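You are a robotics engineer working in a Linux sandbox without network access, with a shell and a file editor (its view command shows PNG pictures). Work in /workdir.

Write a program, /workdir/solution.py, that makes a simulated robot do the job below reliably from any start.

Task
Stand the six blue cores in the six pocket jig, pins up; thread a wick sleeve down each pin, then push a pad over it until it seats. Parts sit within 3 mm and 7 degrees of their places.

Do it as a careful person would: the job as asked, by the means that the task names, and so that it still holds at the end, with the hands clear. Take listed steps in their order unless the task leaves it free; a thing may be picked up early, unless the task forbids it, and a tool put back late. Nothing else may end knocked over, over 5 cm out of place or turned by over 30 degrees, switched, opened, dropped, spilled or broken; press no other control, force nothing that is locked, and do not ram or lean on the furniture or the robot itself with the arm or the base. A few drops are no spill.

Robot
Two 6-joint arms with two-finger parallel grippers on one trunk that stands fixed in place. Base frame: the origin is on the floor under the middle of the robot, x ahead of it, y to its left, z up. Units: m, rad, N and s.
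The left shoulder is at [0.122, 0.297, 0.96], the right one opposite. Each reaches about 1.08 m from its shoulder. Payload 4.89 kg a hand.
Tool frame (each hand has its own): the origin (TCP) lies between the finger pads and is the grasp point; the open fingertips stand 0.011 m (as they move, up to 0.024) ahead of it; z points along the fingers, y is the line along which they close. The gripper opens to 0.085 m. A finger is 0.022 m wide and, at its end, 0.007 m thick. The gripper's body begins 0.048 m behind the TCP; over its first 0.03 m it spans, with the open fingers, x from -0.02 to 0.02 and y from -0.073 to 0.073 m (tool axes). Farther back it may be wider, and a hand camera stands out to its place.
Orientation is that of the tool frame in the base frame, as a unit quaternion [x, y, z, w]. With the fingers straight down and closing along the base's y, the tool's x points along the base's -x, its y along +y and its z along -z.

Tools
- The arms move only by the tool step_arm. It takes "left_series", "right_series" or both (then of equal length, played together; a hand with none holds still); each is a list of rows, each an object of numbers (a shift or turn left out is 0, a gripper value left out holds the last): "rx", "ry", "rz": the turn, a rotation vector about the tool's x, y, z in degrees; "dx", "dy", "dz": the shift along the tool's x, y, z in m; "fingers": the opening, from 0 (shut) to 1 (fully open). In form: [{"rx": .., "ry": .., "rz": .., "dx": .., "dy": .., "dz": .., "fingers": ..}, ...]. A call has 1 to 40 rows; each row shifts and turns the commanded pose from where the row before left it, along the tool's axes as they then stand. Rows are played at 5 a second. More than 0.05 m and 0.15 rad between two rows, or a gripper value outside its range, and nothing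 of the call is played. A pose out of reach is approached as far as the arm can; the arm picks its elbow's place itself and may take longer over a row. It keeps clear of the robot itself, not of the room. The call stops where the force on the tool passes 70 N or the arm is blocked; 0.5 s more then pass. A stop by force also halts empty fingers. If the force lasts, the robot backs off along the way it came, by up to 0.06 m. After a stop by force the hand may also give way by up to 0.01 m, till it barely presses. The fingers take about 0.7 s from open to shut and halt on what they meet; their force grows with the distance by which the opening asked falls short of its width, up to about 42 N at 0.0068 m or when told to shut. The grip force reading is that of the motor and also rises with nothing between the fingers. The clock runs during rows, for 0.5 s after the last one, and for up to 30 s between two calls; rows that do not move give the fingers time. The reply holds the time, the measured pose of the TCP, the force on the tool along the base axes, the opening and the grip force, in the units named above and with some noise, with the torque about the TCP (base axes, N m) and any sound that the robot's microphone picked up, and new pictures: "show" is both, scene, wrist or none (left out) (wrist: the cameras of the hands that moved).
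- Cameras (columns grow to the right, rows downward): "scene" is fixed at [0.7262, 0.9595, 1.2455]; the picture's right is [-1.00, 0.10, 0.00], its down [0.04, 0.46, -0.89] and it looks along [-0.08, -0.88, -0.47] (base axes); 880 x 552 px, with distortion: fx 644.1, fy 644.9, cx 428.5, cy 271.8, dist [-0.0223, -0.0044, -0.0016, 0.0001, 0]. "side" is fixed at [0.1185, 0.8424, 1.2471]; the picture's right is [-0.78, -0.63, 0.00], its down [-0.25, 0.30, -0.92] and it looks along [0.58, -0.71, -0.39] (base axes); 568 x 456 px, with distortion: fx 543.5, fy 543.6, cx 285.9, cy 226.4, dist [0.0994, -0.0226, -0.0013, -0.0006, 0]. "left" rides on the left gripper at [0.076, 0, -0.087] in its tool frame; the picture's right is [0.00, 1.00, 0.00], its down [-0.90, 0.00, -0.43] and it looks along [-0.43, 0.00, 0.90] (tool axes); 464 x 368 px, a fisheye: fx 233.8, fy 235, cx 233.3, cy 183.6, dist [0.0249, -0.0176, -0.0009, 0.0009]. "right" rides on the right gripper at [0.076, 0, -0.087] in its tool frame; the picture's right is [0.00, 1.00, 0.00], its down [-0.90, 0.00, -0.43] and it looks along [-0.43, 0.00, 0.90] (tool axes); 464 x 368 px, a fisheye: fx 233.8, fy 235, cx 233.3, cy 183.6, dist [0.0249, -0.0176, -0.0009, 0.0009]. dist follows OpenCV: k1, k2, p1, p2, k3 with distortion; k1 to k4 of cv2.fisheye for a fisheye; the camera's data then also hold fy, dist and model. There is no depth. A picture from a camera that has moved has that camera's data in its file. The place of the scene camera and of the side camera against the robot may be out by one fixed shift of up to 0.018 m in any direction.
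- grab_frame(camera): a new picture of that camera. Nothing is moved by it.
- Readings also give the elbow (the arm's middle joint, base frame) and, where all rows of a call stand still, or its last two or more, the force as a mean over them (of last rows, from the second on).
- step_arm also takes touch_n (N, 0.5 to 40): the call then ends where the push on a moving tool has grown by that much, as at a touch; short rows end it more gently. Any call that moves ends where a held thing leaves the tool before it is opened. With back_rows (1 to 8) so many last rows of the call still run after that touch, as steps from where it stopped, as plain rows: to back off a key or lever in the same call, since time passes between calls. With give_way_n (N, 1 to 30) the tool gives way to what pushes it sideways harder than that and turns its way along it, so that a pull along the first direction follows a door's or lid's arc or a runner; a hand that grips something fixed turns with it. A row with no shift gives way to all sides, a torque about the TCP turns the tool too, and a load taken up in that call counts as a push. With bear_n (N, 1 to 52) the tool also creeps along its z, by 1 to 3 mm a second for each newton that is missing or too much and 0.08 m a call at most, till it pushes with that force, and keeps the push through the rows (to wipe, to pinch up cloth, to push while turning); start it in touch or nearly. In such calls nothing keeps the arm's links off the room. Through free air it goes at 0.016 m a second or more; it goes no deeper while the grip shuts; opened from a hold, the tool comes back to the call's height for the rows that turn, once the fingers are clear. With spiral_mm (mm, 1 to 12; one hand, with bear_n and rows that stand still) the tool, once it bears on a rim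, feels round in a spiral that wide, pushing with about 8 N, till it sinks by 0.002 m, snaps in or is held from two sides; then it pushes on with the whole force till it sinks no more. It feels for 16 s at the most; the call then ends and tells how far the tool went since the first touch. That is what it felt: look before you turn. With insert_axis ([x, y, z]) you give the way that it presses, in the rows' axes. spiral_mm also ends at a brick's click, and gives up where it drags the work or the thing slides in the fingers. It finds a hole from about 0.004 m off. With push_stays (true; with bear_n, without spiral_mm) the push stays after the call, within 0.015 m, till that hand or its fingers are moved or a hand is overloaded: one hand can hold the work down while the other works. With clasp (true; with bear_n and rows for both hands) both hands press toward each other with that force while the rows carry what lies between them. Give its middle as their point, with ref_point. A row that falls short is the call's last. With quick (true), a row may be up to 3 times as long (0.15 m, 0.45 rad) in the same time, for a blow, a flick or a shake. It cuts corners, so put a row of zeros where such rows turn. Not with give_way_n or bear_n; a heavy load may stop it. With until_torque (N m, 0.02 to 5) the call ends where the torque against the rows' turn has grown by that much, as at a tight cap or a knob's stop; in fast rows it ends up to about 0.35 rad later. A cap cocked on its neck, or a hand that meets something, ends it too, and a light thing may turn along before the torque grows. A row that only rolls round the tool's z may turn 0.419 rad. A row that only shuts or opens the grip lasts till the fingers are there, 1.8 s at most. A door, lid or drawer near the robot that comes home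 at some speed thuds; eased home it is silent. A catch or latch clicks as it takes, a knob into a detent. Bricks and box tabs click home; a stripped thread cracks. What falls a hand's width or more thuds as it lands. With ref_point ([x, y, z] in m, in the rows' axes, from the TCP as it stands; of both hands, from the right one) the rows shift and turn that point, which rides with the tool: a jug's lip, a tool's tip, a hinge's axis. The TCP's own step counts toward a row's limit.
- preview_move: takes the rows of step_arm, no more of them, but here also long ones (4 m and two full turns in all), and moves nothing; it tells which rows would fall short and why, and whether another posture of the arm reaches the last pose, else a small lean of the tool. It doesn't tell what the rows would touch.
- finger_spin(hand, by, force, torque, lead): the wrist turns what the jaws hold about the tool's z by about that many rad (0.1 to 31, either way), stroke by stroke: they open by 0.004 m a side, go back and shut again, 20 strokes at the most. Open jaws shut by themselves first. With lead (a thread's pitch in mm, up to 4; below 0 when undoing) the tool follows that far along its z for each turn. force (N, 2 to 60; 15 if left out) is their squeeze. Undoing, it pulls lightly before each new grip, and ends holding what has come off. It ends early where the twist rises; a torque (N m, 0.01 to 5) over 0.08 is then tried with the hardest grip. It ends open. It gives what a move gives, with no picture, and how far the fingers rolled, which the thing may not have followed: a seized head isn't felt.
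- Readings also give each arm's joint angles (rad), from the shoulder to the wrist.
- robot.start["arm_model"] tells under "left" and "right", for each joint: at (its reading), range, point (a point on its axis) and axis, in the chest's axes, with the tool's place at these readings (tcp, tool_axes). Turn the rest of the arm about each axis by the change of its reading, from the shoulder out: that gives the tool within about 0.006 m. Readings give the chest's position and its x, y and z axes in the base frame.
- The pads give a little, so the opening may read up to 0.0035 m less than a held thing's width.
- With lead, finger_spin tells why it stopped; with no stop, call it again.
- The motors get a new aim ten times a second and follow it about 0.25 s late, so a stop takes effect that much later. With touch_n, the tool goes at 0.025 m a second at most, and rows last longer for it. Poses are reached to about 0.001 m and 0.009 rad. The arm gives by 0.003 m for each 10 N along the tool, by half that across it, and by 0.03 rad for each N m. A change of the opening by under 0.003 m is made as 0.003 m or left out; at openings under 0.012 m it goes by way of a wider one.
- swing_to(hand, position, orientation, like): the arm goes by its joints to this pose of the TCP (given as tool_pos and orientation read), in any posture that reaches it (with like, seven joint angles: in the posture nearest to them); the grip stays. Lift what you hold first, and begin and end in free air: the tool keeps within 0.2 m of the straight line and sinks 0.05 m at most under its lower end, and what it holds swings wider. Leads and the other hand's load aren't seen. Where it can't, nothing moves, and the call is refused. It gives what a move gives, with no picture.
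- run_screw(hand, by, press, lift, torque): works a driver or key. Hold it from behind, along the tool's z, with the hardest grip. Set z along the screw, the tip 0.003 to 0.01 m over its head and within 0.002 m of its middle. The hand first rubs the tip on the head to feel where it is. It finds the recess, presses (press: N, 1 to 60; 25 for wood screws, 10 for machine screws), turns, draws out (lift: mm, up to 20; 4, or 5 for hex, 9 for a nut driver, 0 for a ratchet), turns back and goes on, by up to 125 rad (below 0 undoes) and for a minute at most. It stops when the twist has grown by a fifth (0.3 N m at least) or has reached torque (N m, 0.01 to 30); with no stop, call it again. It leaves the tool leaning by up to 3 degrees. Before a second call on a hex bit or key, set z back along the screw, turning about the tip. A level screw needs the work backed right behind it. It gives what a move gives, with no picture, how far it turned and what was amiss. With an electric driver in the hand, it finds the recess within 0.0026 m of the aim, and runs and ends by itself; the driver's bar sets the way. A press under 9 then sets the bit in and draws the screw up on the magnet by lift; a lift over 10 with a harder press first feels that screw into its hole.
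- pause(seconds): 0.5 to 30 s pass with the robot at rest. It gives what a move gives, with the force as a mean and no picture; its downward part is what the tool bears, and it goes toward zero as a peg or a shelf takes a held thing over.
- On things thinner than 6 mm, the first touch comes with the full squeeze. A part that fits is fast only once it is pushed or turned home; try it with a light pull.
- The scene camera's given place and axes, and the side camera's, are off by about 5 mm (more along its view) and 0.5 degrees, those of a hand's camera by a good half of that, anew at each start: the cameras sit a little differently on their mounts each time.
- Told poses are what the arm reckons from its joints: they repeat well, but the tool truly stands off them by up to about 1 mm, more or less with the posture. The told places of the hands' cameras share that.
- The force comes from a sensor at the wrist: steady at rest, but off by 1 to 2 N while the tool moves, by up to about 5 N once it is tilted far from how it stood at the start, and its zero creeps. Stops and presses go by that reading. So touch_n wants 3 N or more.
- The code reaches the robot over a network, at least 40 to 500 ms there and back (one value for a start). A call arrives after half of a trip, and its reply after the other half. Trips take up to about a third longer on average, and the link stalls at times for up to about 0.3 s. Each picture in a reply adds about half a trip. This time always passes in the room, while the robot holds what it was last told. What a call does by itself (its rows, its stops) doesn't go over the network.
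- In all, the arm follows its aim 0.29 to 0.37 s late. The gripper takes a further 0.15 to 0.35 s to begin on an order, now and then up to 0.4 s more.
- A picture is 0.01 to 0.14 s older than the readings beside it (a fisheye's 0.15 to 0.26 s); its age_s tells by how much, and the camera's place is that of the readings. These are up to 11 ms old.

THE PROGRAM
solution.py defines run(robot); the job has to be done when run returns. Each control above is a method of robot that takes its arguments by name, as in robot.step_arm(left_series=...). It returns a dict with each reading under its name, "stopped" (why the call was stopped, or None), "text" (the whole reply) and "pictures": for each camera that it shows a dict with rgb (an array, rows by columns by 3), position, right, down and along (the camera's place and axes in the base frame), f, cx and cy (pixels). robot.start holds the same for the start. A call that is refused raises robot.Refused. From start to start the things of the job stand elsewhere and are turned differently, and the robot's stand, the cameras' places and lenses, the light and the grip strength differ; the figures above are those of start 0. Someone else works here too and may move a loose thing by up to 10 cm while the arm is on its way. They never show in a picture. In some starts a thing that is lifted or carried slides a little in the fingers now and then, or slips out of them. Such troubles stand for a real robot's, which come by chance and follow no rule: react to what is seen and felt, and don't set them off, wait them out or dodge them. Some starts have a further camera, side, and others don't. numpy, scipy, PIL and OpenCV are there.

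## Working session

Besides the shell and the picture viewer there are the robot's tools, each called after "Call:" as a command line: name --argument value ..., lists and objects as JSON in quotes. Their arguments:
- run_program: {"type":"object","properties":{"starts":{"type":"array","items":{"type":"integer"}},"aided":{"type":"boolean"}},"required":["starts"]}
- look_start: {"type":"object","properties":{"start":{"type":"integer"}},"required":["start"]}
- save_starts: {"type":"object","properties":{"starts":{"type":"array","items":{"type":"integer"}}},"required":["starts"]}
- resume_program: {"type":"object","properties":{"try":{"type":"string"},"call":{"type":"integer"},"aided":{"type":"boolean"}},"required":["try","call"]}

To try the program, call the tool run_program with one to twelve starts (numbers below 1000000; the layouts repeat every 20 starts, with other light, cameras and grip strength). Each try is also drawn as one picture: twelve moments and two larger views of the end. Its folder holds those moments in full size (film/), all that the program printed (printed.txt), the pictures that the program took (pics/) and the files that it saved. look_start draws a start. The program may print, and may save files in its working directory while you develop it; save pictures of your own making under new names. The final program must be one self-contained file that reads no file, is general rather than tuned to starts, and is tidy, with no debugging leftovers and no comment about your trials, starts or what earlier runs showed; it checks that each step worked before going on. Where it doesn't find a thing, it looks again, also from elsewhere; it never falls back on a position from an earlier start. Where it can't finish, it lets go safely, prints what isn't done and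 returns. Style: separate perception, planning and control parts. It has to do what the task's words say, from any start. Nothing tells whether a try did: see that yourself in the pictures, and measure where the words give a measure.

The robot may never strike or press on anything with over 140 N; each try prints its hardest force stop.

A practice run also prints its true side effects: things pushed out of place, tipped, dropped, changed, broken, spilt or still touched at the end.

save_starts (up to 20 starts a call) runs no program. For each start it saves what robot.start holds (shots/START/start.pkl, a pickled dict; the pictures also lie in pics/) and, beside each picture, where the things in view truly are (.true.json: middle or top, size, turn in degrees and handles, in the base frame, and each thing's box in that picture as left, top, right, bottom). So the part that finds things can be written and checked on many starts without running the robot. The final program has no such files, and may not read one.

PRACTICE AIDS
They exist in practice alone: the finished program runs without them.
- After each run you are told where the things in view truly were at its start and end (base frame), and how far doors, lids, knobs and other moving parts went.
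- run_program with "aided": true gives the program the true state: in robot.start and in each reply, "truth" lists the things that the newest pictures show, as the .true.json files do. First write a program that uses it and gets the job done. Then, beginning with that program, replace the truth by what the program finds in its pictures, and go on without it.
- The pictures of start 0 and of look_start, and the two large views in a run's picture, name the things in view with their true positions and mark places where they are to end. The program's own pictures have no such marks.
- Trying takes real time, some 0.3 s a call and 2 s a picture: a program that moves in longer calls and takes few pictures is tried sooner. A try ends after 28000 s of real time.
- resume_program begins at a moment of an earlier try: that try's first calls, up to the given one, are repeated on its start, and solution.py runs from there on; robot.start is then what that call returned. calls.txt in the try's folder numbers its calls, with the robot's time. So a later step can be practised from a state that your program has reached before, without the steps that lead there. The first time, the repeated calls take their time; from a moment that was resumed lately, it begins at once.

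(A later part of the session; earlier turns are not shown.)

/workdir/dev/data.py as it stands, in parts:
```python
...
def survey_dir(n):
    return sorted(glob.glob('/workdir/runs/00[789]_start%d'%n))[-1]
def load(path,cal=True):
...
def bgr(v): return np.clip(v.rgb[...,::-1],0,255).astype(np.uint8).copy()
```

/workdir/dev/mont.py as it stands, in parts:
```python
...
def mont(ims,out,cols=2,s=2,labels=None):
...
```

```bash
cd /workdir; cat src/30_kin.py src/31_hand.py src/32_world.py src/34_plan.py
```

```text
# ======================================================================================
# Planning
# ======================================================================================

class Kinematics:
    """Closed-form model of one arm, in the posture that it has at the start."""

    JOINTS = [0, 1, 3, 4, 5, 6]

    def __init__(self, start, hand):
        model = start["arm_model"][hand]
        chest = make_pose(start["chest position"], np.array(start["chest axes"]).T)
        self.at = np.array(model["at"])[self.JOINTS]
        self.limits = np.array(model["range"])[self.JOINTS]
        self.points = apply(chest, np.array(model["point"])[self.JOINTS])
        self.axes = unit(np.array(model["axis"])[self.JOINTS] @ chest[:3, :3].T)
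        rotation = Rotation.from_matrix(np.array(model["tool_axes"]).T).as_matrix()
        self.tool = chest @ make_pose(model["tcp"], rotation)
        tcp, along = self.tool[:3, 3], self.tool[:3, 2]
        self.hand_length = (tcp - self.points[4]) @ along
        wrist = tcp - self.hand_length * along
        self.side_offset = (wrist - self.points[0]) @ self.axes[1]
        self.wrist_offset = (wrist - self.points[3]) @ np.cross(along, self.axes[1])
        self.links = [self._in_plane(self.points[i + 1] - self.points[i]) for i in (1, 2)]

    def _in_plane(self, v):
        return v - (v @ self.axes[1]) * self.axes[1]

    def chain(self, joints):
        """The motion of each link from its place at the start."""
        motion, motions = np.eye(4), []
        for angle, point, axis in zip(joints - self.at, self.points, self.axes):
            rotation = turn(axis * angle)
            motion = motion @ make_pose(point - rotation @ point, rotation)
            motions.append(motion)
        return motions

    def skeleton(self, joints):
        """Shoulder, elbow and the wrist's corner points."""
        motions = self.chain(joints)
        wrist = self.tool[:3, 3] - self.hand_length * self.tool[:3, 2]
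        points = [apply(motions[i], self.points[i]) for i in (1, 2, 3, 4)]
        return np.array(points + [apply(motions[4], wrist)])

    def solve(self, pose):
        """Joint angles for a tool pose, whatever their limits; None if out of reach."""
        base, normal = self.points[0], self.axes[1]
        wrist = pose[:3, 3] - self.hand_length * pose[:3, 2]
        radius = np.hypot(*(wrist - base)[:2])
        if radius < 2 * abs(self.side_offset):
            return None
        azimuth = signed_angle(np.cross(normal, Z), wrist - base, Z)
        azimuth -= np.arcsin(self.side_offset / radius)
        back = turn(-Z * azimuth)
        rotation, wrist = back @ pose[:3, :3], base + back @ (wrist - base)
        offset = unit(np.cross(rotation[:, 2], normal))
        span = self._in_plane(wrist - self.wrist_offset * offset - self.points[1])
        upper, lower = np.linalg.norm(self.links, axis=1)
        cosine = (span @ span - upper ** 2 - lower ** 2) / (2 * upper * lower)
        if abs(cosine) >= 1:
            return None
        elbow = np.arccos(cosine) - signed_angle(*self.links, normal)
        shoulder = signed_angle(self.links[0] + turn(normal * elbow) @ self.links[1], span, normal)
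        pitch = signed_angle(np.cross(self.tool[:3, 2], normal), offset, normal)
        rotation = turn(-normal * pitch) @ rotation
        lean = signed_angle(self.tool[:3, 2], rotation[:, 2], self.axes[4])
        rotation = turn(-self.axes[4] * lean) @ rotation
        roll = signed_angle(self.tool[:3, 0], rotation[:, 0], self.axes[5])
        wrist_pitch = (pitch - shoulder - elbow) * (self.axes[3] @ normal)
        joints = self.at + [azimuth * self.axes[0, 2], shoulder, elbow, wrist_pitch, lean, roll]
        middle = self.limits.mean(axis=1)
        return middle + (joints - middle + np.pi) % (2 * np.pi) - np.pi

    def reach(self, pose):
        """Joint angles for a pose that lies well within the arm's limits, else None."""
        joints = self.solve(pose)
        if joints is None:
            return None
        low = self.limits[:, 0] + [0.05, 0.05, 0.25, 0.05, 0.05, 0.03]
        high = self.limits[:, 1] - [0.05, 0.05, 0.05, 0.05, 0.05, 0.03]
        regular = abs(np.sin(joints[4])) > 0.35
        return joints if regular and (joints > low).all() and (joints < high).all() else None

    def between(self, first, last, count):
        """Poses on a straight line, with the wrist rolling the way its limits allow."""
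        rolls = [self.solve(pose) for pose in (first, last)]
        if rolls[0] is None or rolls[1] is None:
            return None
        swing = np.cross(first[:3, 2], last[:3, 2])
        if np.linalg.norm(swing) > 1e-9:
            swing = unit(swing) * np.arctan2(np.linalg.norm(swing), first[:3, 2] @ last[:3, 2])
        poses = []
        for share in np.arange(1, count + 1) / count:
            position = first[:3, 3] + share * (last[:3, 3] - first[:3, 3])
            pose = make_pose(position, turn(swing * share) @ first[:3, :3])
            joints = self.solve(pose)
            if joints is None:
                return None
            roll = rolls[0][5] + share * (rolls[1][5] - rolls[0][5]) - joints[5]
            sense = np.sign(self.axes[5] @ self.tool[:3, 2])
            poses.append(pose @ make_pose(0, turn(Z * roll * sense)))
        poses[-1] = last
        return poses


HOUSING_BOXES = 3
FINGER_WIDTH = 0.022


def fingertip(opening):
    """How far the fingertips stand ahead of the TCP."""
    return -0.028 + 0.91 * np.sqrt(0.05715 ** 2 - (opening / 2 - 0.0047) ** 2)


def hand_boxes(opening):
    """The gripper as boxes in the tool frame: fingers, links, palm, then the housings."""
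    half, tip = opening / 2, fingertip(opening)
    boxes = []
    for side in (-1, 1):
        for x, inner, outer, back, front in (
                (0.011, half, half + 0.007, tip - 0.007, tip),
                (0.011, half, half + 0.0135, tip - 0.040, tip - 0.007),
                (0.014, half, half + 0.034, tip - 0.055, tip - 0.040),
                (0.019, min(half, 0.012), max(0.055, half + 0.033), -0.055, tip - 0.055),
                (0.019, 0.0, max(0.067, half + 0.030), -0.095, -0.055)):
            y = sorted((side * inner, side * outer))
            boxes.append(((-x, y[0], back), (x, y[1], front)))
    boxes.append(((-0.02, -0.025, -0.095), (0.02, 0.025, -0.048)))
    boxes.append(((-0.034, -0.034, -0.242), (0.034, 0.034, -0.097)))
    boxes.append(((-0.055, -0.017, -0.120), (-0.028, 0.017, -0.083)))
    boxes.append(((0.062, -0.017, -0.114), (0.096, 0.017, -0.083)))
    return np.array(boxes)


def box_points(low, high, step):
    """Points on the surface of a box."""
    ticks = [np.linspace(a, b, 1 + max(1, int(np.ceil((b - a) / step)))) for a, b in zip(low, high)]
    points = np.stack(np.meshgrid(*ticks, indexing="ij"), -1).reshape(-1, 3)
    return points[((points == low) | (points == high)).any(axis=1)]


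class Obstacles:
    """A set of boxes, each given as a frame with its low and high corner in that frame."""

    def __init__(self, boxes):
        self.axes = np.array([frame[:3, :3] for frame, _, _ in boxes])
        self.middles = np.array([apply(frame, np.add(low, high) / 2) for frame, low, high in boxes])
        self.halves = np.array([np.subtract(high, low) / 2 for _, low, high in boxes])

    def distances(self, points, which=slice(None)):
        """Signed distances, one row a box and one column a point."""
        beyond = np.abs((points - self.middles[which, None]) @ self.axes[which]) - self.halves[which, None]
        return np.linalg.norm(np.maximum(beyond, 0), axis=-1) + np.minimum(beyond.max(axis=-1), 0)


class Body:
    """One arm with its gripper at an opening, and the part that it carries."""

    STEPS = [0.003, 0.004, 0.007, 0.009, 0.012] * 2 + [0.012, 0.016, 0.008, 0.008]
    MARGINS = [0.0, 0.0, 0.002, 0.003, 0.004] * 2 + [0.002, 0.007, 0.005, 0.005]
    LINK_RADII = np.array([0.06] * 6 + [0.066] * 3 + [0.055] * 2)

    def __init__(self, kinematics, opening, load=None):
        self.kinematics = kinematics
        self.clouds = [box_points(*box, step) for box, step in zip(hand_boxes(opening), self.STEPS)]
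        if load is not None:
            self.clouds += [apply(load.pose, box_points(*box, 0.005)) for box in load.kind.corners()]
        self.margins = np.pad(self.MARGINS, (0, len(self.clouds) - len(self.MARGINS)))
        self.middles = np.array([cloud.mean(axis=0) for cloud in self.clouds])
        self.radii = np.array([np.linalg.norm(cloud - cloud.mean(axis=0), axis=1).max() for cloud in self.clouds])

    def clearance(self, pose, obstacles, enough=0.03):
        """The least room left at this pose, up to 'enough'; -1 where the pose is out of reach."""
        joints = self.kinematics.reach(pose)
        if joints is None:
            return -1.0
        _, elbow, *wrist = self.kinematics.skeleton(joints)
        links = np.vstack([np.linspace(elbow, wrist[0], 7)[:-1], wrist, np.add(wrist[:-1], wrist[1:]) / 2])
        room = min(enough, (obstacles.distances(links) - self.LINK_RADII).min())
        bounds = obstacles.distances(apply(pose, self.middles)) - self.radii - self.margins
        for index in np.argsort(bounds.min(axis=0)):
            near = np.flatnonzero(bounds[:, index] < room)
            if len(near) == 0:
                break
            room = min(room, obstacles.distances(apply(pose, self.clouds[index]), near).min() - self.margins[index])
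        return room

    def passes(self, poses, obstacles, room):
        return all(self.clearance(pose, obstacles, room) >= room for pose in poses)


def pose_gap(first, last):
    """Distance and angle between two poses."""
    angle = np.linalg.norm(turn_vector(first[:3, :3].T @ last[:3, :3]))
    return np.linalg.norm(last[:3, 3] - first[:3, 3]), angle


def straight(first, last, step, turn_step=0.14):
    """Poses from the first (left out) to the last by the shortest shift and turn."""
    distance, angle = pose_gap(first, last)
    count = max(1, int(np.ceil(max(distance / step, angle / turn_step))))
    swing = turn_vector(first[:3, :3].T @ last[:3, :3])
    return [make_pose(first[:3, 3] + share * (last - first)[:3, 3], first[:3, :3] @ turn(share * swing))
            for share in np.arange(1, count + 1) / count]


def sweep(kinematics, first, last):
    """Poses, one a row, that take the tool across free air; None if they are out of reach."""
    count = 4
    while count < 80:
        poses = kinematics.between(first, last, count)
        if poses is None:
            return None
        gaps = np.array([pose_gap(a, b) for a, b in zip([first] + poses, poses)])
        excess = (gaps / [0.042, 0.138]).max()
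        if excess <= 1:
            return poses
        count = max(count + 1, int(np.ceil(count * excess)))
    return None


def plan_path(body, start, goal, obstacles):
    """The lowest clear way from start to goal: up, across and down. None if there is none."""
    room = np.clip(min(body.clearance(pose, obstacles) for pose in (start, goal)) - MM, -0.02, 0.012)
    rooms = (0.012, room) if room < 0.012 else (room,)
    floor = max(start[2, 3], goal[2, 3])
    inward = lambda pose: unit((body.kinematics.points[0] - pose[:3, 3]) * [1, 1, 0])
    ways = [(None, 0.0)] + sorted(itertools.product((0.0, 0.02, 0.04, 0.07, 0.1, 0.15, 0.2), (0.0, 0.06, 0.14)),
                                  key=lambda way: way[0] + way[1])
    for across_room, (rise, pull) in itertools.product(rooms, ways):
        first, last = (pose if rise is None else shifted(pose, (floor + rise - pose[2, 3]) * Z + pull * inward(pose))
                       for pose in (start, goal))
        across = sweep(body.kinematics, first, last)
        if across is None or not body.passes(across, obstacles, across_room):
            continue
        halves = [make_pose((a + b)[:3, 3] / 2, a[:3, :3]) for a, b in zip([first] + across, across)]
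        ends = straight(start, first, 0.015) + straight(last, goal, 0.015)
        if body.passes(ends + halves, obstacles, room):
            up, down = (straight(a, b, 0.03) if pose_gap(a, b)[0] > MM else [] for a, b in ((start, first), (last, goal)))
            return up + ([first] if up else []) + across + ([last] if down else []) + down
    return None


def look_poses(mount, target, distances, angles):
    """Tool poses that show the target in the clear upper half of the hand camera's picture."""
    line = unit(mount.nominal[:3, 2] - 0.08 * mount.nominal[:3, 1])
    for distance, (yaw, tilt) in itertools.product(distances, angles):
        pose = tool_pose(0, yaw, tilt)
        yield shifted(pose, target - apply(pose, mount.nominal[:3, 3] + distance * line))


class World:
    """What is known of the bench: the jig, the loose things and what stands in the pockets."""

    def __init__(self, jig):
        self.jig = jig
        self.loose, self.holders = [], {}
        self.stacks = [[] for _ in range(POCKETS)]

    @property
    def bench(self):
        return self.jig[2, 3] - POCKET_HEIGHT

    def pocket(self, index):
        return self.jig @ make_pose(pocket_offsets()[index] * X)

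    def obstacles(self, without=()):
        floor = shifted(self.jig, -POCKET_HEIGHT * Z)
        boxes = [(floor, (xs[0], ys[0], -0.1), (xs[1], ys[1], height))
                 for xs, ys, height in (BENCH_TOP, *FURNITURE.values())]
        boxes += [(self.pocket(index), (*-POCKET_BLOCK / 2, -POCKET_HEIGHT), (*POCKET_BLOCK / 2, 0))
                  for index in range(POCKETS)]
        boxes += [box for holder in self.holders.values() for box in holder]
        for part in itertools.chain(self.loose, *self.stacks):
            if part not in without:
                boxes += [(part.pose, *box) for box in part.kind.corners()]
        return Obstacles(boxes)


def slanted_grip(kind, lean, camera_high, corner):
    """The tool in the frame of a part whose +y side is up: it comes from there and from the top end.

    'lean' is its angle to the part's axis; 'corner' is the place of the fingertips' lowest corner.
    """
    along = -np.cos(lean) * Z - np.sin(lean) * Y
    across = np.sin(lean) * Z - np.cos(lean) * Y
    x_axis = across if camera_high else -across
    position = corner - FINGER_WIDTH / 2 * across - fingertip(kind.grip_width) * along
    return make_pose(position, np.column_stack([x_axis, np.cross(along, x_axis), along]))


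def lying_grips(part):
    """Ways to take a lying part so that it can be stood up: the part's pose and the tool's in it."""
    pose = part.pose if part.pose[2, 1] > 0 else part.pose @ make_pose(0, turn(Z * np.pi))
    ends = [pose] if part.kind is CORE else [pose, pose @ make_pose(Z * part.kind.length, turn(Y * np.pi))]
    for pose, degrees, camera_high in itertools.product(ends, (45, 50, 40, 55, 35, 60), (False, True)):
        lean = np.radians(degrees)
        if part.kind is CORE:
            corner = np.array([0, -3.5, 36 - 11.2 / np.tan(lean)]) * MM
        elif part.kind is PAD:
            corner = np.array([0, -6.5, 19]) * MM
        else:
            corner = np.array([0, -2.0, 18]) * MM
        yield pose, slanted_grip(part.kind, lean, camera_high, corner), degrees, camera_high
```

```bash
cd /workdir; cat src/50_arm.py dev/data.py dev/aid.py dev/exp_head.py
```

```text
# ======================================================================================
# Control
# ======================================================================================

class Trouble(Exception):
    """A step did not go as planned."""


class Link:
    """The robot and its latest readings."""

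    def __init__(self, robot):
        self.robot, self.readings = robot, dict(robot.start)

    def call(self, name, **arguments):
        try:
            reply = getattr(self.robot, name)(**arguments)
        except self.robot.Refused as refusal:
            raise Trouble(f"the robot refused {name}: {refusal}") from refusal
        self.readings.update(reply)
        trace_call(name, arguments, reply)
        return reply


class Arm:
    """One arm: its readings, its camera and its motions."""

    FULL_OPENING = 0.085
    ROWS_A_CALL = 40

    def __init__(self, link, name):
        self.link, self.name, self.aim = link, name, None
        self.kinematics = Kinematics(link.readings, name)
        told = View(link.readings["pictures"][name], Mount(np.eye(4)), self.opening).told
        self.mount = Mount(inverse(self.pose) @ told)

    def reading(self, key):
        return self.link.readings[f"{self.name}_{key}"]

    @property
    def pose(self):
        return make_pose(self.reading("tool_pos"), Rotation.from_quat(self.reading("orientation")).as_matrix())

    @property
    def opening(self):
        return max(0.0, self.reading("width"))

    @property
    def force(self):
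        return np.array(self.reading("ft_force"))

    def play(self, poses, opening=None, still=0, look=False, **options):
        """Run through the poses, one a row. Returns why the robot stopped early, or None."""
        pressing = self.aim is not None and pose_gap(self.aim, self.pose)[0] > 1.5 * MM
        start = self.aim if pressing else self.pose
        rows = []
        for before, after in zip([start] + poses, poses):
            step = inverse(before) @ after
            values = [*step[:3, 3], *np.degrees(turn_vector(step[:3, :3]))]
            rows.append(dict(zip(("dx", "dy", "dz", "rx", "ry", "rz"), map(float, values))))
        rows += [{} for _ in range(still)]
        if opening is not None:
            rows[0]["fingers"] = float(np.clip(opening / self.FULL_OPENING, 0, 1))
        for first in range(0, len(rows), self.ROWS_A_CALL):
            if look and first + self.ROWS_A_CALL >= len(rows):
                options["show"] = "wrist"
            series = {f"{self.name}_series": rows[first:first + self.ROWS_A_CALL]}
            reply = self.link.call("step_arm", **series, **options)
            if reply["stopped"] or "out of reach" in reply["text"]:
                self.aim = None
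                return reply["stopped"] or "out of reach"
        if poses:
            self.aim = poses[-1]
        return None

    def follow(self, poses, **options):
        """Run through the poses and make sure that the last one is reached."""
        stopped = self.play(poses, **options)
        if stopped:
            raise Trouble(f"the {self.name} arm stopped: {stopped}")
        if poses:
            distance, angle = pose_gap(self.pose, poses[-1])
            if distance > 6 * MM or angle > 0.04:
                raise Trouble(f"the {self.name} arm fell short by {distance / MM:.0f} mm")

    def slide(self, goal, step=0.02, **options):
        self.follow(straight(self.pose, goal, step), **options)

    def grip(self, opening):
        self.play([], opening=opening, still=1)
        return self.opening

    def view(self):
        """The picture that came with the latest reply."""
        view = View(self.link.readings["pictures"][self.name], self.mount, self.opening)
        TRACE["views"].append((TRACE["time"], self.name, TRACE.get("tag"), self.link.readings["pictures"][self.name], self.opening, self.link.readings.get("truth")))
        return view

    def look(self, poses=()):
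        """Go through the poses, come to rest and take a picture."""
        self.follow(list(poses), still=2 if poses else 1, look=True)
        return self.view()

import pickle,sys,glob,json
sys.path.insert(0,'/workdir/dev')
from lib import *
def survey_dir(n):
    return sorted(glob.glob('/workdir/runs/00[789]_start%d'%n))[-1]
def load(path,cal=True):
    d=pickle.load(open(path+'/log.pkl','rb'))
    M={}
    for h,(nom,cor,J) in d['cal'].items():
        M[h]=Mount(nom,cor if cal else np.eye(4),cal)
    V=[]
    for t,h,tag,pic,op,truth in d['views']:
        v=View(pic,M[h],op);v.tag=tag;v.hand=h;v.time=t;v.truth=truth;V.append(v)
    return V,M,{h:c[2] for h,c in d['cal'].items()}
def truth0(n):
    out={}
    for f in glob.glob('/workdir/shots/%d/**/*.true.json'%n,recursive=True):
        t=json.load(open(f))
        for o in (t if isinstance(t,list) else t['things']):
            out[(o['name'],tuple(o.get('centre',o.get('top'))))]=o
    return list(out.values())
def bgr(v): return np.clip(v.rgb[...,::-1],0,255).astype(np.uint8).copy()
import pickle,numpy as np
def true_things(start):
    Ls=pickle.load(open('/workdir/dev/layouts.pkl','rb'))
    c=[o for o in start['truth'] if o['name']=='blue core'][0]
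    for n,T in Ls.items():
        if any(o['centre']==c['centre'] for o in T): return n,T
def true_pose(o,L):
    a=np.radians(o['yaw']);t=np.radians(o['tilt'])
    x=np.array([np.cos(a),np.sin(a),0]);z=np.array([np.sin(a)*np.sin(t),-np.cos(a)*np.sin(t),np.cos(t)])
    P=np.eye(4);P[:3,:3]=np.column_stack([x,np.cross(z,x),z]);P[:3,3]=np.array(o['centre'])-z*L/2
    return P
import pickle,time,sys
sys.path.insert(0,'/workdir/dev')
import aid
def mk_world(n):
    import t_plan
    W0=t_plan.world_of(n);W=World(W0.jig);W.holders=W0.holders
    K={k.name:k for k in(CORE,SLEEVE,PAD)}
    W.loose=[Part(K[p.kind.name],p.pose) for p in W0.loose]
    return W
def near(link,name,p):
    T=[o for o in link.readings['truth'] if o['name']==name]
    if not T: return None
    o=min(T,key=lambda o:np.linalg.norm(np.array(o['centre'])-p))
    return {k:o[k] for k in('centre','yaw','tilt','foot_top_z')} if np.linalg.norm(np.array(o['centre'])-p)<0.06 else None
def resume(robot,n):
    TRACE['file']=open('trace.txt','w')
    st=pickle.load(open('/workdir/shots/%d/start.pkl'%n,'rb'))
    link=Link(robot);now=link.readings;link.readings=dict(st);arms={h:Arm(link,h) for h in HANDS};link.readings.update(now)
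    return link,arms['left'],arms['right']
def go(arm,goal,O,load=None,opening=None,**k):
    path=plan_path(Body(arm.kinematics,max(arm.opening,opening or 0),load),arm.pose,goal,O)
    if path is None: raise Trouble('no path')
    arm.play(path,opening=opening,**k)
def snap(arm,tag):
    TRACE['tag']=tag;return arm.look()
def dump(L,R,W):
    pickle.dump(dict(views=TRACE['views'],cal={a.name:(a.mount.nominal,a.mount.correction,W.jig) for a in(L,R)}),open('log.pkl','wb'))
S='long wick sleeve';P='bored pad';C='blue core'
```

```bash
cd /workdir; cat dev/exp_aided.py dev/exp_survey.py dev/t_plan.py dev/t_cal.py dev/mont.py dev/layouts.py
```

```text
import pickle,time,sys
sys.path.insert(0,'/workdir/dev')
import aid
def mk_world(n):
    import t_plan
    W0=t_plan.world_of(n);W=World(W0.jig);W.holders=W0.holders
    K={k.name:k for k in(CORE,SLEEVE,PAD)}
    W.loose=[Part(K[p.kind.name],p.pose) for p in W0.loose]
    return W
def near(link,name,p):
    T=[o for o in link.readings['truth'] if o['name']==name]
    if not T: return None
    o=min(T,key=lambda o:np.linalg.norm(np.array(o['centre'])-p))
    return {k:o[k] for k in('centre','yaw','tilt','foot_top_z')} if np.linalg.norm(np.array(o['centre'])-p)<0.06 else None
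def resume(robot,n):
    TRACE['file']=open('trace.txt','w')
    st=pickle.load(open('/workdir/shots/%d/start.pkl'%n,'rb'))
    link=Link(robot);now=link.readings;link.readings=dict(st);arms={h:Arm(link,h) for h in HANDS};link.readings.update(now)
    return link,arms['left'],arms['right']
def go(arm,goal,O,load=None,opening=None,**k):
    path=plan_path(Body(arm.kinematics,max(arm.opening,opening or 0),load),arm.pose,goal,O)
    if path is None: raise Trouble('no path')
    arm.play(path,opening=opening,**k)
def snap(arm,tag):
    TRACE['tag']=tag;return arm.look()
def dump(L,R,W):
    pickle.dump(dict(views=TRACE['views'],cal={a.name:(a.mount.nominal,a.mount.correction,W.jig) for a in(L,R)}),open('log.pkl','wb'))
S='long wick sleeve';P='bored pad';C='blue core'
NAME={'core':C,'sleeve':S,'pad':P}
def run(robot):
    TRACE['file']=open('trace.txt','w')
    link=Link(robot);arms={h:Arm(link,h) for h in HANDS};L,R=arms['left'],arms['right']
    n,_=aid.true_things(robot.start);W=mk_world(n);j=W.jig[:3,3]
    PARK={'left':tool_pose([0.45,0.62,1.05]),'right':tool_pose([0.45,-0.62,1.05])}
    active=[None]
    def use(a):
        o=R if a is L else L
        if pose_gap(o.pose,PARK[o.name])[0]>0.02: go(o,PARK[o.name],W.obstacles())
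    def look(arm,tag,path=()):
        TRACE['tag']=tag;arm.play(list(path),still=2 if path else 1,look=True);return arm.view()
    def goto(arm,goal,tag,load=None,opening=None,without=()):
        path=plan_path(Body(arm.kinematics,max(arm.opening,opening or 0),load),arm.pose,goal,W.obstacles(without))
        if path is None: raise Trouble('no path')
        TRACE['tag']=tag
        r=arm.play(path,opening=opening,still=2,look=True)
        if r: trace('PATH STOP',r);arm.play([],still=1,look=True)
        return arm.view()
    def true(kind,p,r=0.03):
        T=[o for o in link.readings['truth'] if o['name']==NAME[kind.name]]
        if not T: return None
        o=min(T,key=lambda o:np.linalg.norm(np.array(o['centre'])-p))
        return o if np.linalg.norm(np.array(o['centre'])-p)<r else None
    def short(o): return o and (np.array(o['centre'])*1000,o['yaw'],o['tilt'])
    def inhand(arm,kind,held,tag):
        e=apply(arm.pose@held,Z*kind.length/2);o=true(kind,e,0.5)
        d=(np.array(o['centre'])-e) if o else np.ones(3)
        trace(' ','SLIP' if np.linalg.norm(d)>0.002 else 'ok',tag,d*1000,'tool',d@arm.pose[:3,:3]*1000,o and (o['yaw'],o['tilt']),arm.opening*1000);return d
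    def options(p,i):
        kind=p.kind;O=W.obstacles([p]);O2=W.obstacles([p]+W.stacks[i])
        for a in (L,R) if p.pose[1,3]>0.0 else (R,L):
            B=Body(a.kinematics,{'core':.040,'sleeve':.018,'pad':.044}[kind.name]);B2=Body(a.kinematics,{'core':.033,'sleeve':.016,'pad':.035}[kind.name])
            if kind is SLEEVE:
                for tilt,yaw in itertools.product((0,-10,-20),(0,20,-20)):
                    G=tool_pose(0,yaw,tilt);G[:3,3]=p.pose[:3,3]+Z*0.011-G[:3,2]*fingertip(0.006)
                    T=shifted(G,W.pocket(i)[:3,3]+Z*0.026-p.pose[:3,3])
                    if min(B.clearance(G,O),B2.clearance(T,O2),B2.clearance(shifted(T,Z*0.05),O2))>0.0005: yield a,G,inverse(G)@p.pose,T
                continue
            for pose,g,deg,high in lying_grips(p):
                if min(B.clearance(pose@g,O),B.clearance(shifted(pose@g,Z*0.04),O))<0.001: continue
                for yaw in(0,np.pi):
                    T=W.pocket(i)@make_pose(Z*(-0.007 if kind is CORE else 0.022),turn(Z*yaw))@g
                    if T[0,2]>0 and min(B2.clearance(T,O2),B2.clearance(shifted(T,Z*0.05),O2))>0.0003 and high==(i%3==1): yield a,pose@g,inverse(g),T
    def do(p,i):
        kind=p.kind;op={'core':.040,'sleeve':.018,'pad':.044}[kind.name]
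        for attempt in range(3):
            o=next(options(p,i),None)
            if o is None: trace('no option',kind.name,i);return False
            a,G,held,T=o;use(a);trace(kind.name,i,a.name,p.middle*1000)
            goto(a,shifted(G,Z*0.04),'%s %d hover'%(kind.name,i),opening=op)
            o=true(kind,p.middle,0.003)
            if o: break
            known=[q.middle for q in W.loose+sum(W.stacks,[])]
            c=[o for o in link.readings['truth'] if o['name']==NAME[kind.name] and min(np.linalg.norm(np.array(o['centre'])-k) for k in known)>0.003 and np.linalg.norm(np.array(o['centre'])-p.middle)<0.13]
            trace('MOVED?',[short(o) for o in c])
            if len(c)!=1: break
            p.pose=aid.true_pose(c[0],kind.length)
        r=a.play(straight(a.pose,G,0.01),touch_n=6)
        if r: trace('  touch on way down',(a.pose-G)[:3,3]*1000)
        w=a.grip(0.028 if kind is PAD else 0);W.loose.remove(p)
        look(a,'%s %d lifted'%(kind.name,i),straight(a.pose,shifted(a.pose,Z*0.04),0.015));d=inhand(a,kind,held,'lifted')
        if np.linalg.norm(d)>0.02: return False
        up={'core':0.02,'sleeve':0.042,'pad':0.046}[kind.name]
        goto(a,shifted(T,Z*up),'%s %d above'%(kind.name,i),Part(kind,held));d=inhand(a,kind,held,'above')
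        if np.linalg.norm(d)>0.02: return False
        if np.linalg.norm(d)>0.002: T=shifted(T,-d);a.play(straight(a.pose,shifted(T,Z*up),0.005))
        for dx,dy in ((0,0),(1,0),(-1,0),(0,1),(0,-1)):
            T1=shifted(T,np.array([dx,dy,0])*MM)
            if (dx,dy)!=(0,0): a.play(straight(a.pose,shifted(T1,Z*up),0.01))
            r=a.play(straight(a.pose,T1,0.004),touch_n=3);rest=(a.pose-T1)[:3,3]*1000
            trace('  insert',bool(r),rest,a.force)
            if rest[2]<{'core':5,'sleeve':10,'pad':30}[kind.name]: break
        look(a,'%s %d in'%(kind.name,i));inhand(a,kind,held,'in')
        a.grip({'core':.035,'sleeve':.016,'pad':.036}[kind.name])
        look(a,'%s %d back'%(kind.name,i),straight(a.pose,shifted(a.pose,(Z if kind is SLEEVE else -a.pose[:3,2])*0.045),0.02))
        z={'core':-0.020,'sleeve':0.026,'pad':0.022}[kind.name];q=Part(kind,W.pocket(i)@make_pose(Z*z));W.stacks[i].append(q)
        o=true(kind,q.middle,0.05);trace('  result',o and ((np.array(o['centre'])-q.middle)*1000,o['yaw'],o['tilt']))
        return True
    try:
        for arm,c in((L,j),(R,j-0.06*Y)):
            use(arm)
            for ang in ([(0,10),(0,0),(0,-10)],[(70,0),(70,-10),(55,-10)],[(0,-32)],[(-70,0),(-70,-10),(-55,-10),(-40,-15)]):
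                for p in look_poses(arm.mount,c,(0.18,0.2,0.23,0.26,0.3),ang):
                    if Body(arm.kinematics,0.085).clearance(p,W.obstacles())>0.025: goto(arm,p,'cal');break
        for kind in (CORE,SLEEVE,PAD):
            for i in range(5,-1,-1):
                if len(W.stacks[i])!=(CORE,SLEEVE,PAD).index(kind): continue
                for p in sorted([p for p in W.loose if p.kind is kind],key=lambda p:-p.pose[1,3]):
                    if next(options(p,i),None):
                        try:
                            if do(p,i): break
                        except Trouble as e: trace('TROUBLE',e);break
            for arm,c in((L,j+0.05*Y),(R,j-0.05*Y)):
                use(arm)
                for ang in ([(0,-10),(0,-20)],[(0,-40)]):
                    for p in look_poses(arm.mount,c+Z*0.03,(0.18,0.2,0.23,0.26,0.3),ang):
                        if Body(arm.kinematics,0.085).clearance(p,W.obstacles())>0.012: goto(arm,p,'check '+kind.name,opening=0.085);break
    finally: dump(L,R,W)
import pickle,time,sys
def run(robot):
    TRACE['file']=open('trace.txt','w')
    link=Link(robot);arms={h:Arm(link,h) for h in HANDS}
    obst=[Box.spanning(np.eye(4),(0.4,-1,0),(1.5,1,0.86))]
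    def go(arm,cands,tag):
        body=Body(arm.kinematics,arm.opening)
        for p in cands:
            if body.clearance(p,obst)>0.005:
                path=plan_path(body,arm.pose,p,obst)
                if path:
                    TRACE['tag']=tag;trace(tag,p[:3,3],len(path));return arm.look(path)
        trace('no pose',tag)
    out={}
    try:
        L,R=arms['left'],arms['right']
        go(R,[tool_pose([0.55,-0.33,1.05],0,-10)],'first')
        v=go(L,[tool_pose([0.66,0.22,1.02],0,-20)],'first')
        J=find_jig(v);trace('jig',J[:3,3],J[:3,0])
        j=J[:3,3]
        obst[:]=[Box.spanning(np.eye(4),(j[0]-0.25,-1,0),(1.5,1,0.79)),Box.spanning(J,(-0.8,-0.5,-0.1),(-0.15,0.04,0.09)),Box.spanning(J,(-0.8,-0.6,-0.1),(0.6,-0.17,0.2))]
        for arm,c,park in((L,j,[0.52,0.5,1.08]),(R,j-0.06*Y,[0.52,-0.4,1.08])):
            V=[]
            if arm is L: go(arm,look_poses(arm.mount,j+[0.0,0.28,-0.02],(0.27,0.31,0.35),[(0,10),(0,0),(0,-10)]),'tray')
            else: go(arm,look_poses(arm.mount,j+[-0.08,-0.33,-0.02],(0.3,0.33,0.36),[(0,10),(0,0),(0,-10)]),'pads')
            for ang in ([(0,10),(0,0),(0,-10)],[(70,0),(70,-10),(55,-10)],[(0,-32)],[(-70,0),(-70,-10),(-55,-10),(-40,-15)]):
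                v=go(arm,look_poses(arm.mount,c,(0.18,0.2,0.23,0.26,0.3),ang),'cal')
                if v: V.append(v)
            Jh,seen=calibrate(V,J);trace(seen)
            out[arm.name]=(arm.mount.nominal,arm.mount.correction,Jh)
            go(arm,[tool_pose(park)],'park')
    finally:
        pickle.dump(dict(views=TRACE['views'],cal=out),open('log.pkl','wb'))
import sys,time;sys.path.insert(0,'/workdir/dev')
from data import *
from aid import *
Ls=pickle.load(open('/workdir/dev/layouts.pkl','rb'))
K={'blue core':CORE,'long wick sleeve':SLEEVE,'bored pad':PAD}
def world_of(n):
    V,M,J=load(survey_dir(n));j=np.round(J['left'][:3,3]/0.01)*0.01;j[2]=0.786
    W=World(jig_pose(j,np.pi/2))
    W.loose=[Part(K[o['name']],true_pose(o,K[o['name']].length)) for o in Ls[n] if o['name'] in K]
    C=sorted([p for p in W.loose if p.kind is CORE],key=lambda p:p.pose[0,2])
    mid=np.mean([p.middle for p in C],0);a=np.arctan2(*(np.mean([p.middle for p in C[:3]],0)-mid)[1::-1])
    F=make_pose([*mid[:2],0.76],turn(Z*a))
    W.holders['tray']=[(F,(-.1025,-.0925,0),(.1025,.0925,.004))]+[(F,lo,hi) for lo,hi in(((-.1025,-.0925,0),(-.0985,.0925,.014)),((.0985,-.0925,0),(.1025,.0925,.014)),((-.1025,-.0925,0),(.1025,-.0885,.014)),((-.1025,.0885,0),(.1025,.0925,.014)))]
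    S=[p for p in W.loose if p.kind is SLEEVE];mid=np.mean([p.middle for p in S],0)
    W.holders['rack']=[(make_pose([*mid[:2],0.76],S[0].pose[:3,:3]),(-.102,-.02,0),(.102,.02,.012))]
    return W
if __name__=='__main__':
  for n in range(20):
    W=world_of(n);st=pickle.load(open('shots/%d/start.pkl'%n,'rb'));kin={h:Kinematics(st,h) for h in HANDS}
    line=[]
    for kind in(CORE,PAD):
      if kind is PAD:
        W.loose=[p for p in W.loose if p.kind is PAD]
        for i in range(6): W.stacks[i]=[Part(CORE,W.pocket(i)@make_pose(-Z*POCKET_DEPTH))]
      for p in [p for p in W.loose if p.kind is kind]:
        O=W.obstacles([p]);ok=set();gr=set()
        for h in HANDS:
            B=Body(kin[h],kind.grip_width+0.010);B2=Body(kin[h],kind.grip_width+0.004)
            for pose,g,deg,high in lying_grips(p):
                if B.clearance(pose@g,O,0.001)<0.001 or B.clearance(shifted(pose@g,Z*0.04),O,0.001)<0.001: continue
                gr.add(h[0])
                for i in range(6):
                    for yaw in(0,np.pi):
                        T=W.pocket(i)@make_pose(Z*(-0.006 if kind is CORE else 0.019),turn(Z*yaw))@g
                        if B2.clearance(T,W.obstacles([p]+W.stacks[i]) ,0.0005)>=0.0005 and B2.clearance(shifted(T,Z*0.05),O,0.001)>0: ok.add((h[0],i))
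        line.append(kind.name[0]+':'+''.join(sorted(gr))+'/'+''.join(str(i) for i in sorted(set(i for _,i in ok))))
    print(n,' '.join(line),flush=True)
import pickle,time,sys
sys.path.insert(0,'dev')
from lib import *
L=pickle.load(open('runs/005_start0/log.pkl','rb'))
s=pickle.load(open('shots/0/start.pkl','rb'))
for h in HANDS:
    m=Mount(make_pose([0.076,0,-0.087],np.array([[0,1,0],[-0.9023,0,-0.431],[-0.431,0,0.9023]]).T))
    V=[View(l[2]['pictures'][h],m,0.085) for l in L if l[0]=='cal' and l[1]==h]
    t=time.time();J=find_jig(V[8]);print(J[:3,3]*1000,J[:3,0],time.time()-t)
    t=time.time();J,n=calibrate(V,J);print(n,time.time()-t)
    for i,v in enumerate(V):
        o=[]
        for off in pocket_offsets():
            P=J@make_pose(off*X);p=measure_pocket(v,P,0.003)
            o.append('     -     ' if p is None else '%5.2f %5.2f'%tuple(apply(inverse(P),v.on_plane(p,P[:3,3]))[:2]*1000))
        print(i,' | '.join(o))
    for sub in ([0,2,3,6,10],[8,1,3,7,11]):
        m.correction=np.eye(4);calibrate([V[i] for i in sub],J)
import sys,cv2,numpy as np
def mont(ims,out,cols=2,s=2,labels=None):
    ims=[cv2.resize(i,None,fx=s,fy=s,interpolation=cv2.INTER_CUBIC) if s!=1 else i.copy() for i in ims]
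    h=max(i.shape[0] for i in ims);w=max(i.shape[1] for i in ims)
    rows=(len(ims)+cols-1)//cols
    M=np.zeros((rows*h,cols*w,3),np.uint8)
    for k,i in enumerate(ims):
        M[k//cols*h:k//cols*h+i.shape[0],k%cols*w:k%cols*w+i.shape[1]]=i
        if labels: cv2.putText(M,str(labels[k]),(k%cols*w+3,k//cols*h+14),0,0.45,(0,255,255),1)
    cv2.imwrite(out,M)
if __name__=='__main__':
    mont([cv2.imread(f) for f in sys.argv[4:]],sys.argv[1],int(sys.argv[2]),float(sys.argv[3]),[f.split('/')[-1] for f in sys.argv[4:]])
import sys;sys.path.insert(0,'/workdir/dev')
from data import *
out={}
for n in range(20):
    T=truth0(n)
    V,M,J=load(survey_dir(n))
    for v in V: T+=v.truth or []
    D={}
    for o in T:
        if 'centre' in o: D[(o['name'],tuple(o['centre']))]=o
    out[n]=list(D.values())
    from collections import Counter
    c=Counter(o['name'] for o in out[n])
    print(n,[c[k] for k in('blue core','long wick sleeve','bored pad','sample stand','wick holder','shallow core tray')],end='; ')
pickle.dump(out,open('/workdir/dev/layouts.pkl','wb'))
print(set(o['name'] for n in out for o in out[n]))
print([o for o in out[14] if o['name'] in('bored pad','wick holder','shallow core tray','sample stand')][4:])
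```

View /workdir/start0/pics/000_scene.png

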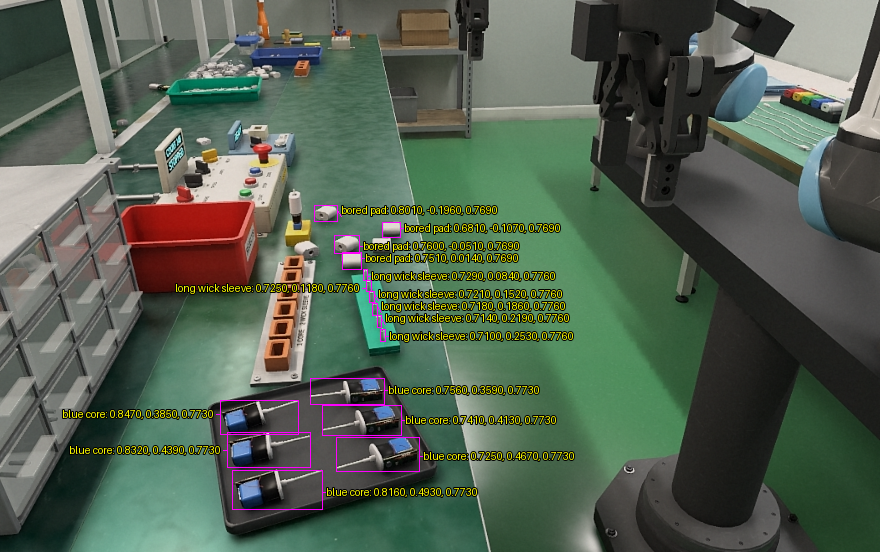

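```bash
cd /workdir; cat > /tmp/a.py <<'E'
import sys;sys.path.insert(0,'dev')
from data import *
from mont import mont
V,M,J=load(survey_dir(7))
print([(v.hand,v.tag) for v in V])
mont([bgr(v) for v in V[:12]],'/tmp/m.png',4,1,[v.hand+' '+v.tag for v in V[:12]])
E
python3 /tmp/a.py
```

```text
[('right', 'first'), ('left', 'first'), ('left', 'tray'), ('left', 'cal'), ('left', 'cal'), ('left', 'cal'), ('left', 'cal'), ('left', 'park'), ('right', 'pads'), ('right', 'cal'), ('right', 'cal'), ('right', 'cal'), ('right', 'cal'), ('right', 'park')]
```

View /tmp/m.png

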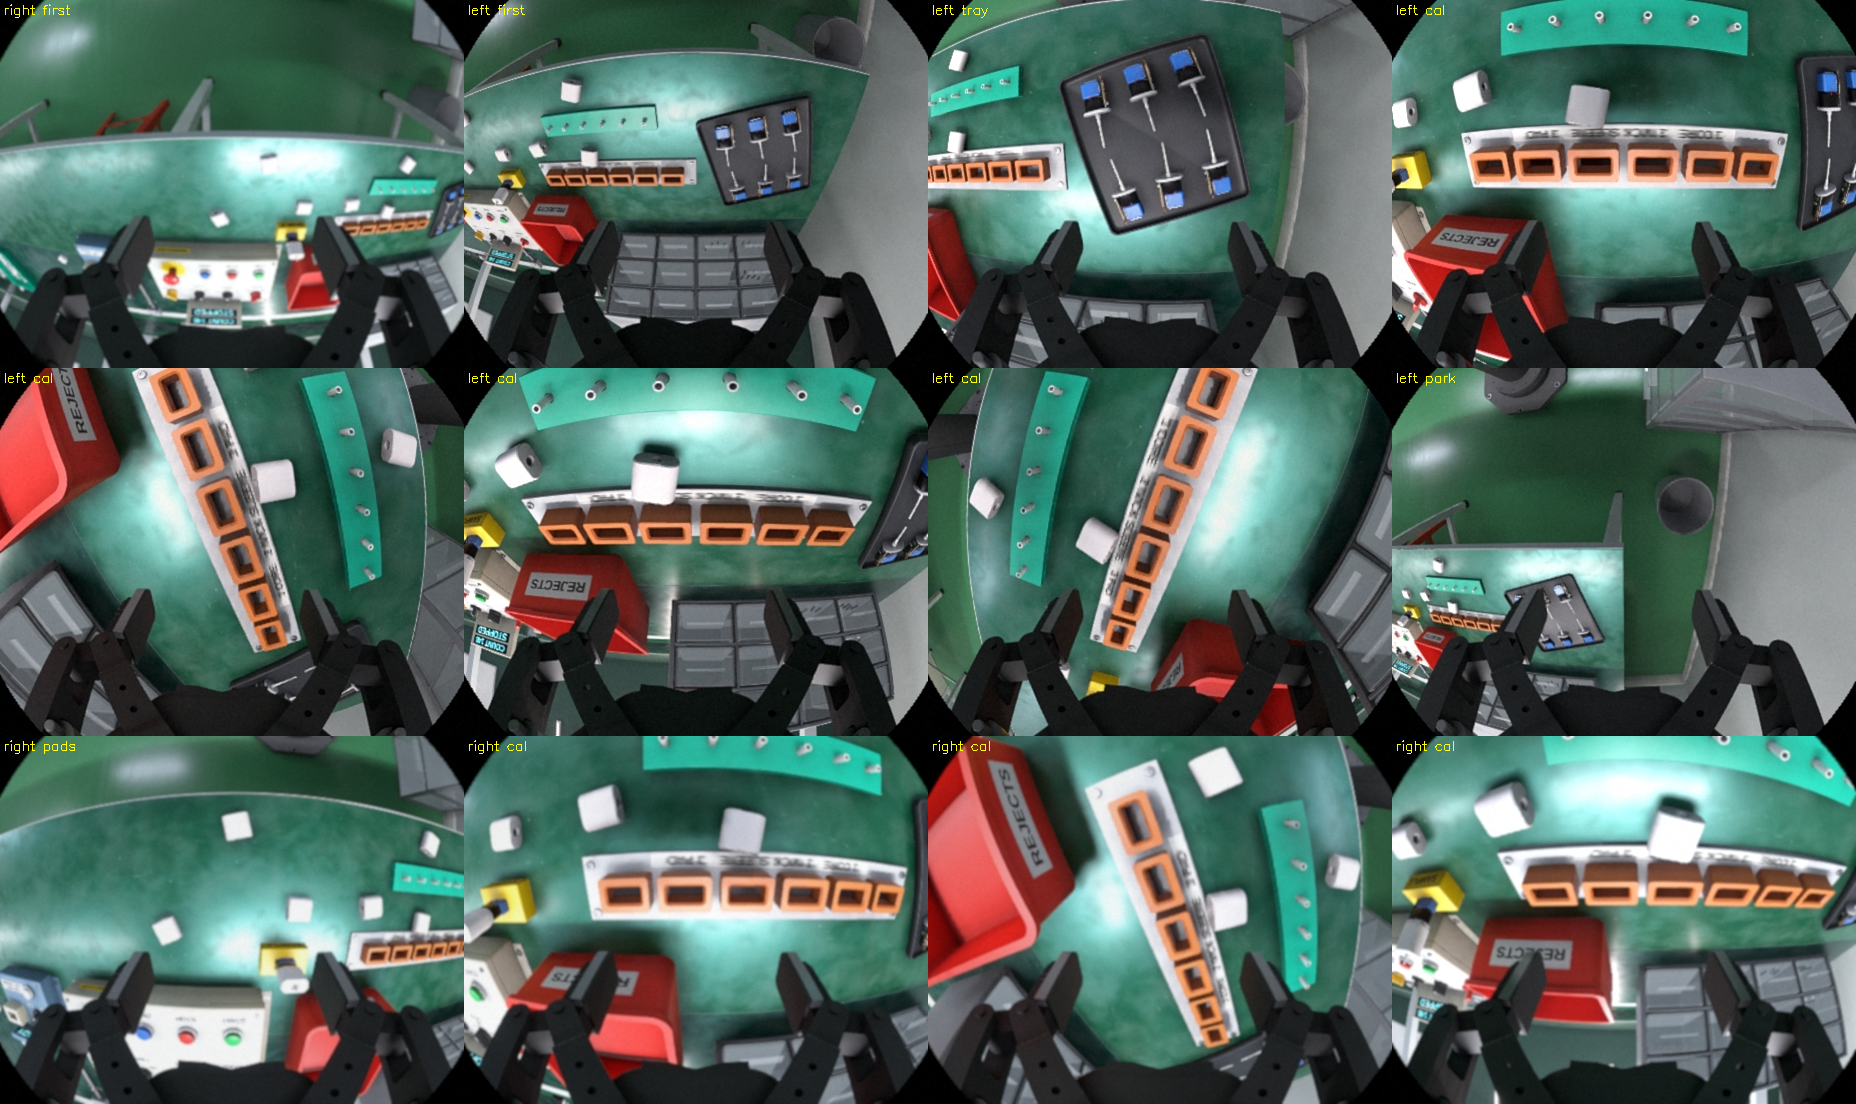

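```bash
cd /workdir; for s in 21 22 25 28 30 31 34 37 39; do echo == $s; grep -A8 -E "^[0-9.]+ pad" runs/016_start$s/trace.txt | grep -E "result|insert" | awk '{$1="";printf "%s |", $0} /result/{print ""}' | cut -c1-260; done
```

```text
== 21
 insert False [ 0.69 -0.08 0.99] [-0.3 0.4 -0.8] | result (array([ 0., 0., -0.]), -89.0, 180) |
 insert False [ 0.86 -0.05 0.04] [-0.1 0.5 -0.7] | result (array([ 1., 0., -0.]), 90.0, 0) |
== 22
 insert False [0.79 1.21 0.19] [-2.3 -1.2 0.6] | result (array([ 0., 0., -0.]), 90.0, 0) |
 insert True [-0.44 -0.4 24.09] [-2.1 -0.1 -1.3] | result (array([ 0., 0., -0.]), 94.0, 0) |
 insert True [ 0.66 -0.1 22.49] [-2.1 0.1 -0.9] | result (array([ 0., 0., -0.]), 90.0, 0) |
 insert True [ -6.44 -50.3 2.79] [ 1.3 -3.7 1.6] | result (array([ 0., 48., -0.]), 90.0, 0) |
== 25
 insert False [-0.04 0.1 0.79] [1.4 2.1 0. ] | result (array([ 0., -2., -21.]), 90.0, 9) |
 insert True [ 0.42 0.56 23.22] [1.5 2. 0.1] | result (array([ 0., 0., -0.]), 158.0, 0) |
 insert True [ 0.46 -1.03 23.74] [1.5 2.2 0.5] | result (array([ 0., 0., -0.]), 89.0, 0) |
 insert True [ 0.26 0.6 24.49] [1.3 2.1 0. ] | result (array([ 0., 0., -0.]), 84.0, 0) |
== 28
 insert False [-0.14 0.2 0.34] [-0.5 -1.1 0.3] | result (array([-0., 0., -0.]), 88.0, 0) |
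 insert True [-2.27 -0.7 29.24] [ 2. -1.1 -0.4] | result (array([-5., -1., 26.]), 92.0, 29) |
 insert False [-0.04 -0.1 0.09] [ 2. -0.4 0. ] | result (array([-0., 0., -0.]), 88.0, 0) |
 insert False [ 0.26 -0.1 0.59] [ 1.9 -1.2 2. ] | result (array([-0., 0., -0.]), 90.0, 0) |
== 30
 insert False [-0.1 -0.13 -0.11] [ 0.4 -0.8 3.1] | result (array([ 0., 0., -0.]), 89.0, 0) |
 insert False [ 0.22 0.47 -0.08] [-3.1 1.1 -2.2] | result (array([ 0., 0., -0.]), -90.0, 180) |
 insert True [0.46 0.3 4.59] [-2.9 1.3 -2.6] | result (array([ 0., 0., -0.]), -90.0, 180) |
== 31
 insert False [0.55 0.6 2.17] [ 0.6 2.2 -0.6] | result (array([-0., 0., -0.]), 91.0, 0) |
 insert False [-1.44 0.4 -1.21] [ 1.6 -1.8 -0.9] | result (array([-0., 0., -0.]), -93.0, 180) |
 insert True [-1.34 0.6 19.49] [ 1.5 -1.6 -1.1] | result (array([-0., 0., -0.]), 85.0, 0) |
== 34
 insert True [ 1.31 0.1 23.54] [-0.3 1.4 -0.1] | result (array([ 0., -1., -0.]), 87.0, 0) |
 insert False [0.16 0. 0.49] [ 0.1 -0.6 -1.7] | result (array([ 1., 0., -0.]), -90.0, 180) |
 insert True [ 0.36 0.4 18.09] [-0.3 -0.7 -1.8] | result (array([ 0., 0., -0.]), 94.0, 0) |
== 37
 insert False [-0.64 -1.2 1.49] [-0.8 0.2 2.3] | result (array([-0., -1., -0.]), 90.0, 0) |
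 insert True [ 2.86 -0.8 21.79] [-0.5 -0.4 1.4] | result (array([-0., 0., -0.]), 74.0, 0) |
 insert False [ 0.36 0. -0.41] [-0.8 0.2 2.3] | result (array([-0., 0., -0.]), -92.0, 180) |
== 39
 insert True [-0.58 -0.13 24.22] [-0.8 -2.1 -0.4] | result (array([ 0., 0., -0.]), 91.0, 0) |
 insert False [-0.17 0.5 -0.86] [-1.1 -2.3 -0.1] | result (array([ 0., 0., -0.]), -94.0, 180) |
 insert True [0.16 0. 5.99] [-0.7 -1.9 -0.6] | result (array([ 0., 0., -0.]), 93.0, 0) |
```

```bash
cd /workdir; cat > /tmp/a.py <<'E'
import sys;sys.path.insert(0,'dev')
from data import *
from mont import mont
V,M,J=load('runs/016_start21')
D={v.tag:v for v in V}
tags=['core 5 hover','core 5 lifted','core 5 above','core 5 back','core 4 hover','core 4 lifted','core 4 above','core 4 back','sleeve 4 hover','sleeve 4 lifted','sleeve 4 above','sleeve 4 back','pad 5 hover','pad 5 lifted','pad 5 above','pad 5 back']
mont([bgr(D[t])[60:300,110:354] for t in tags],'/tmp/m.png',4,1.6,tags)
E
python3 /tmp/a.py
```

```text
(no output)
```

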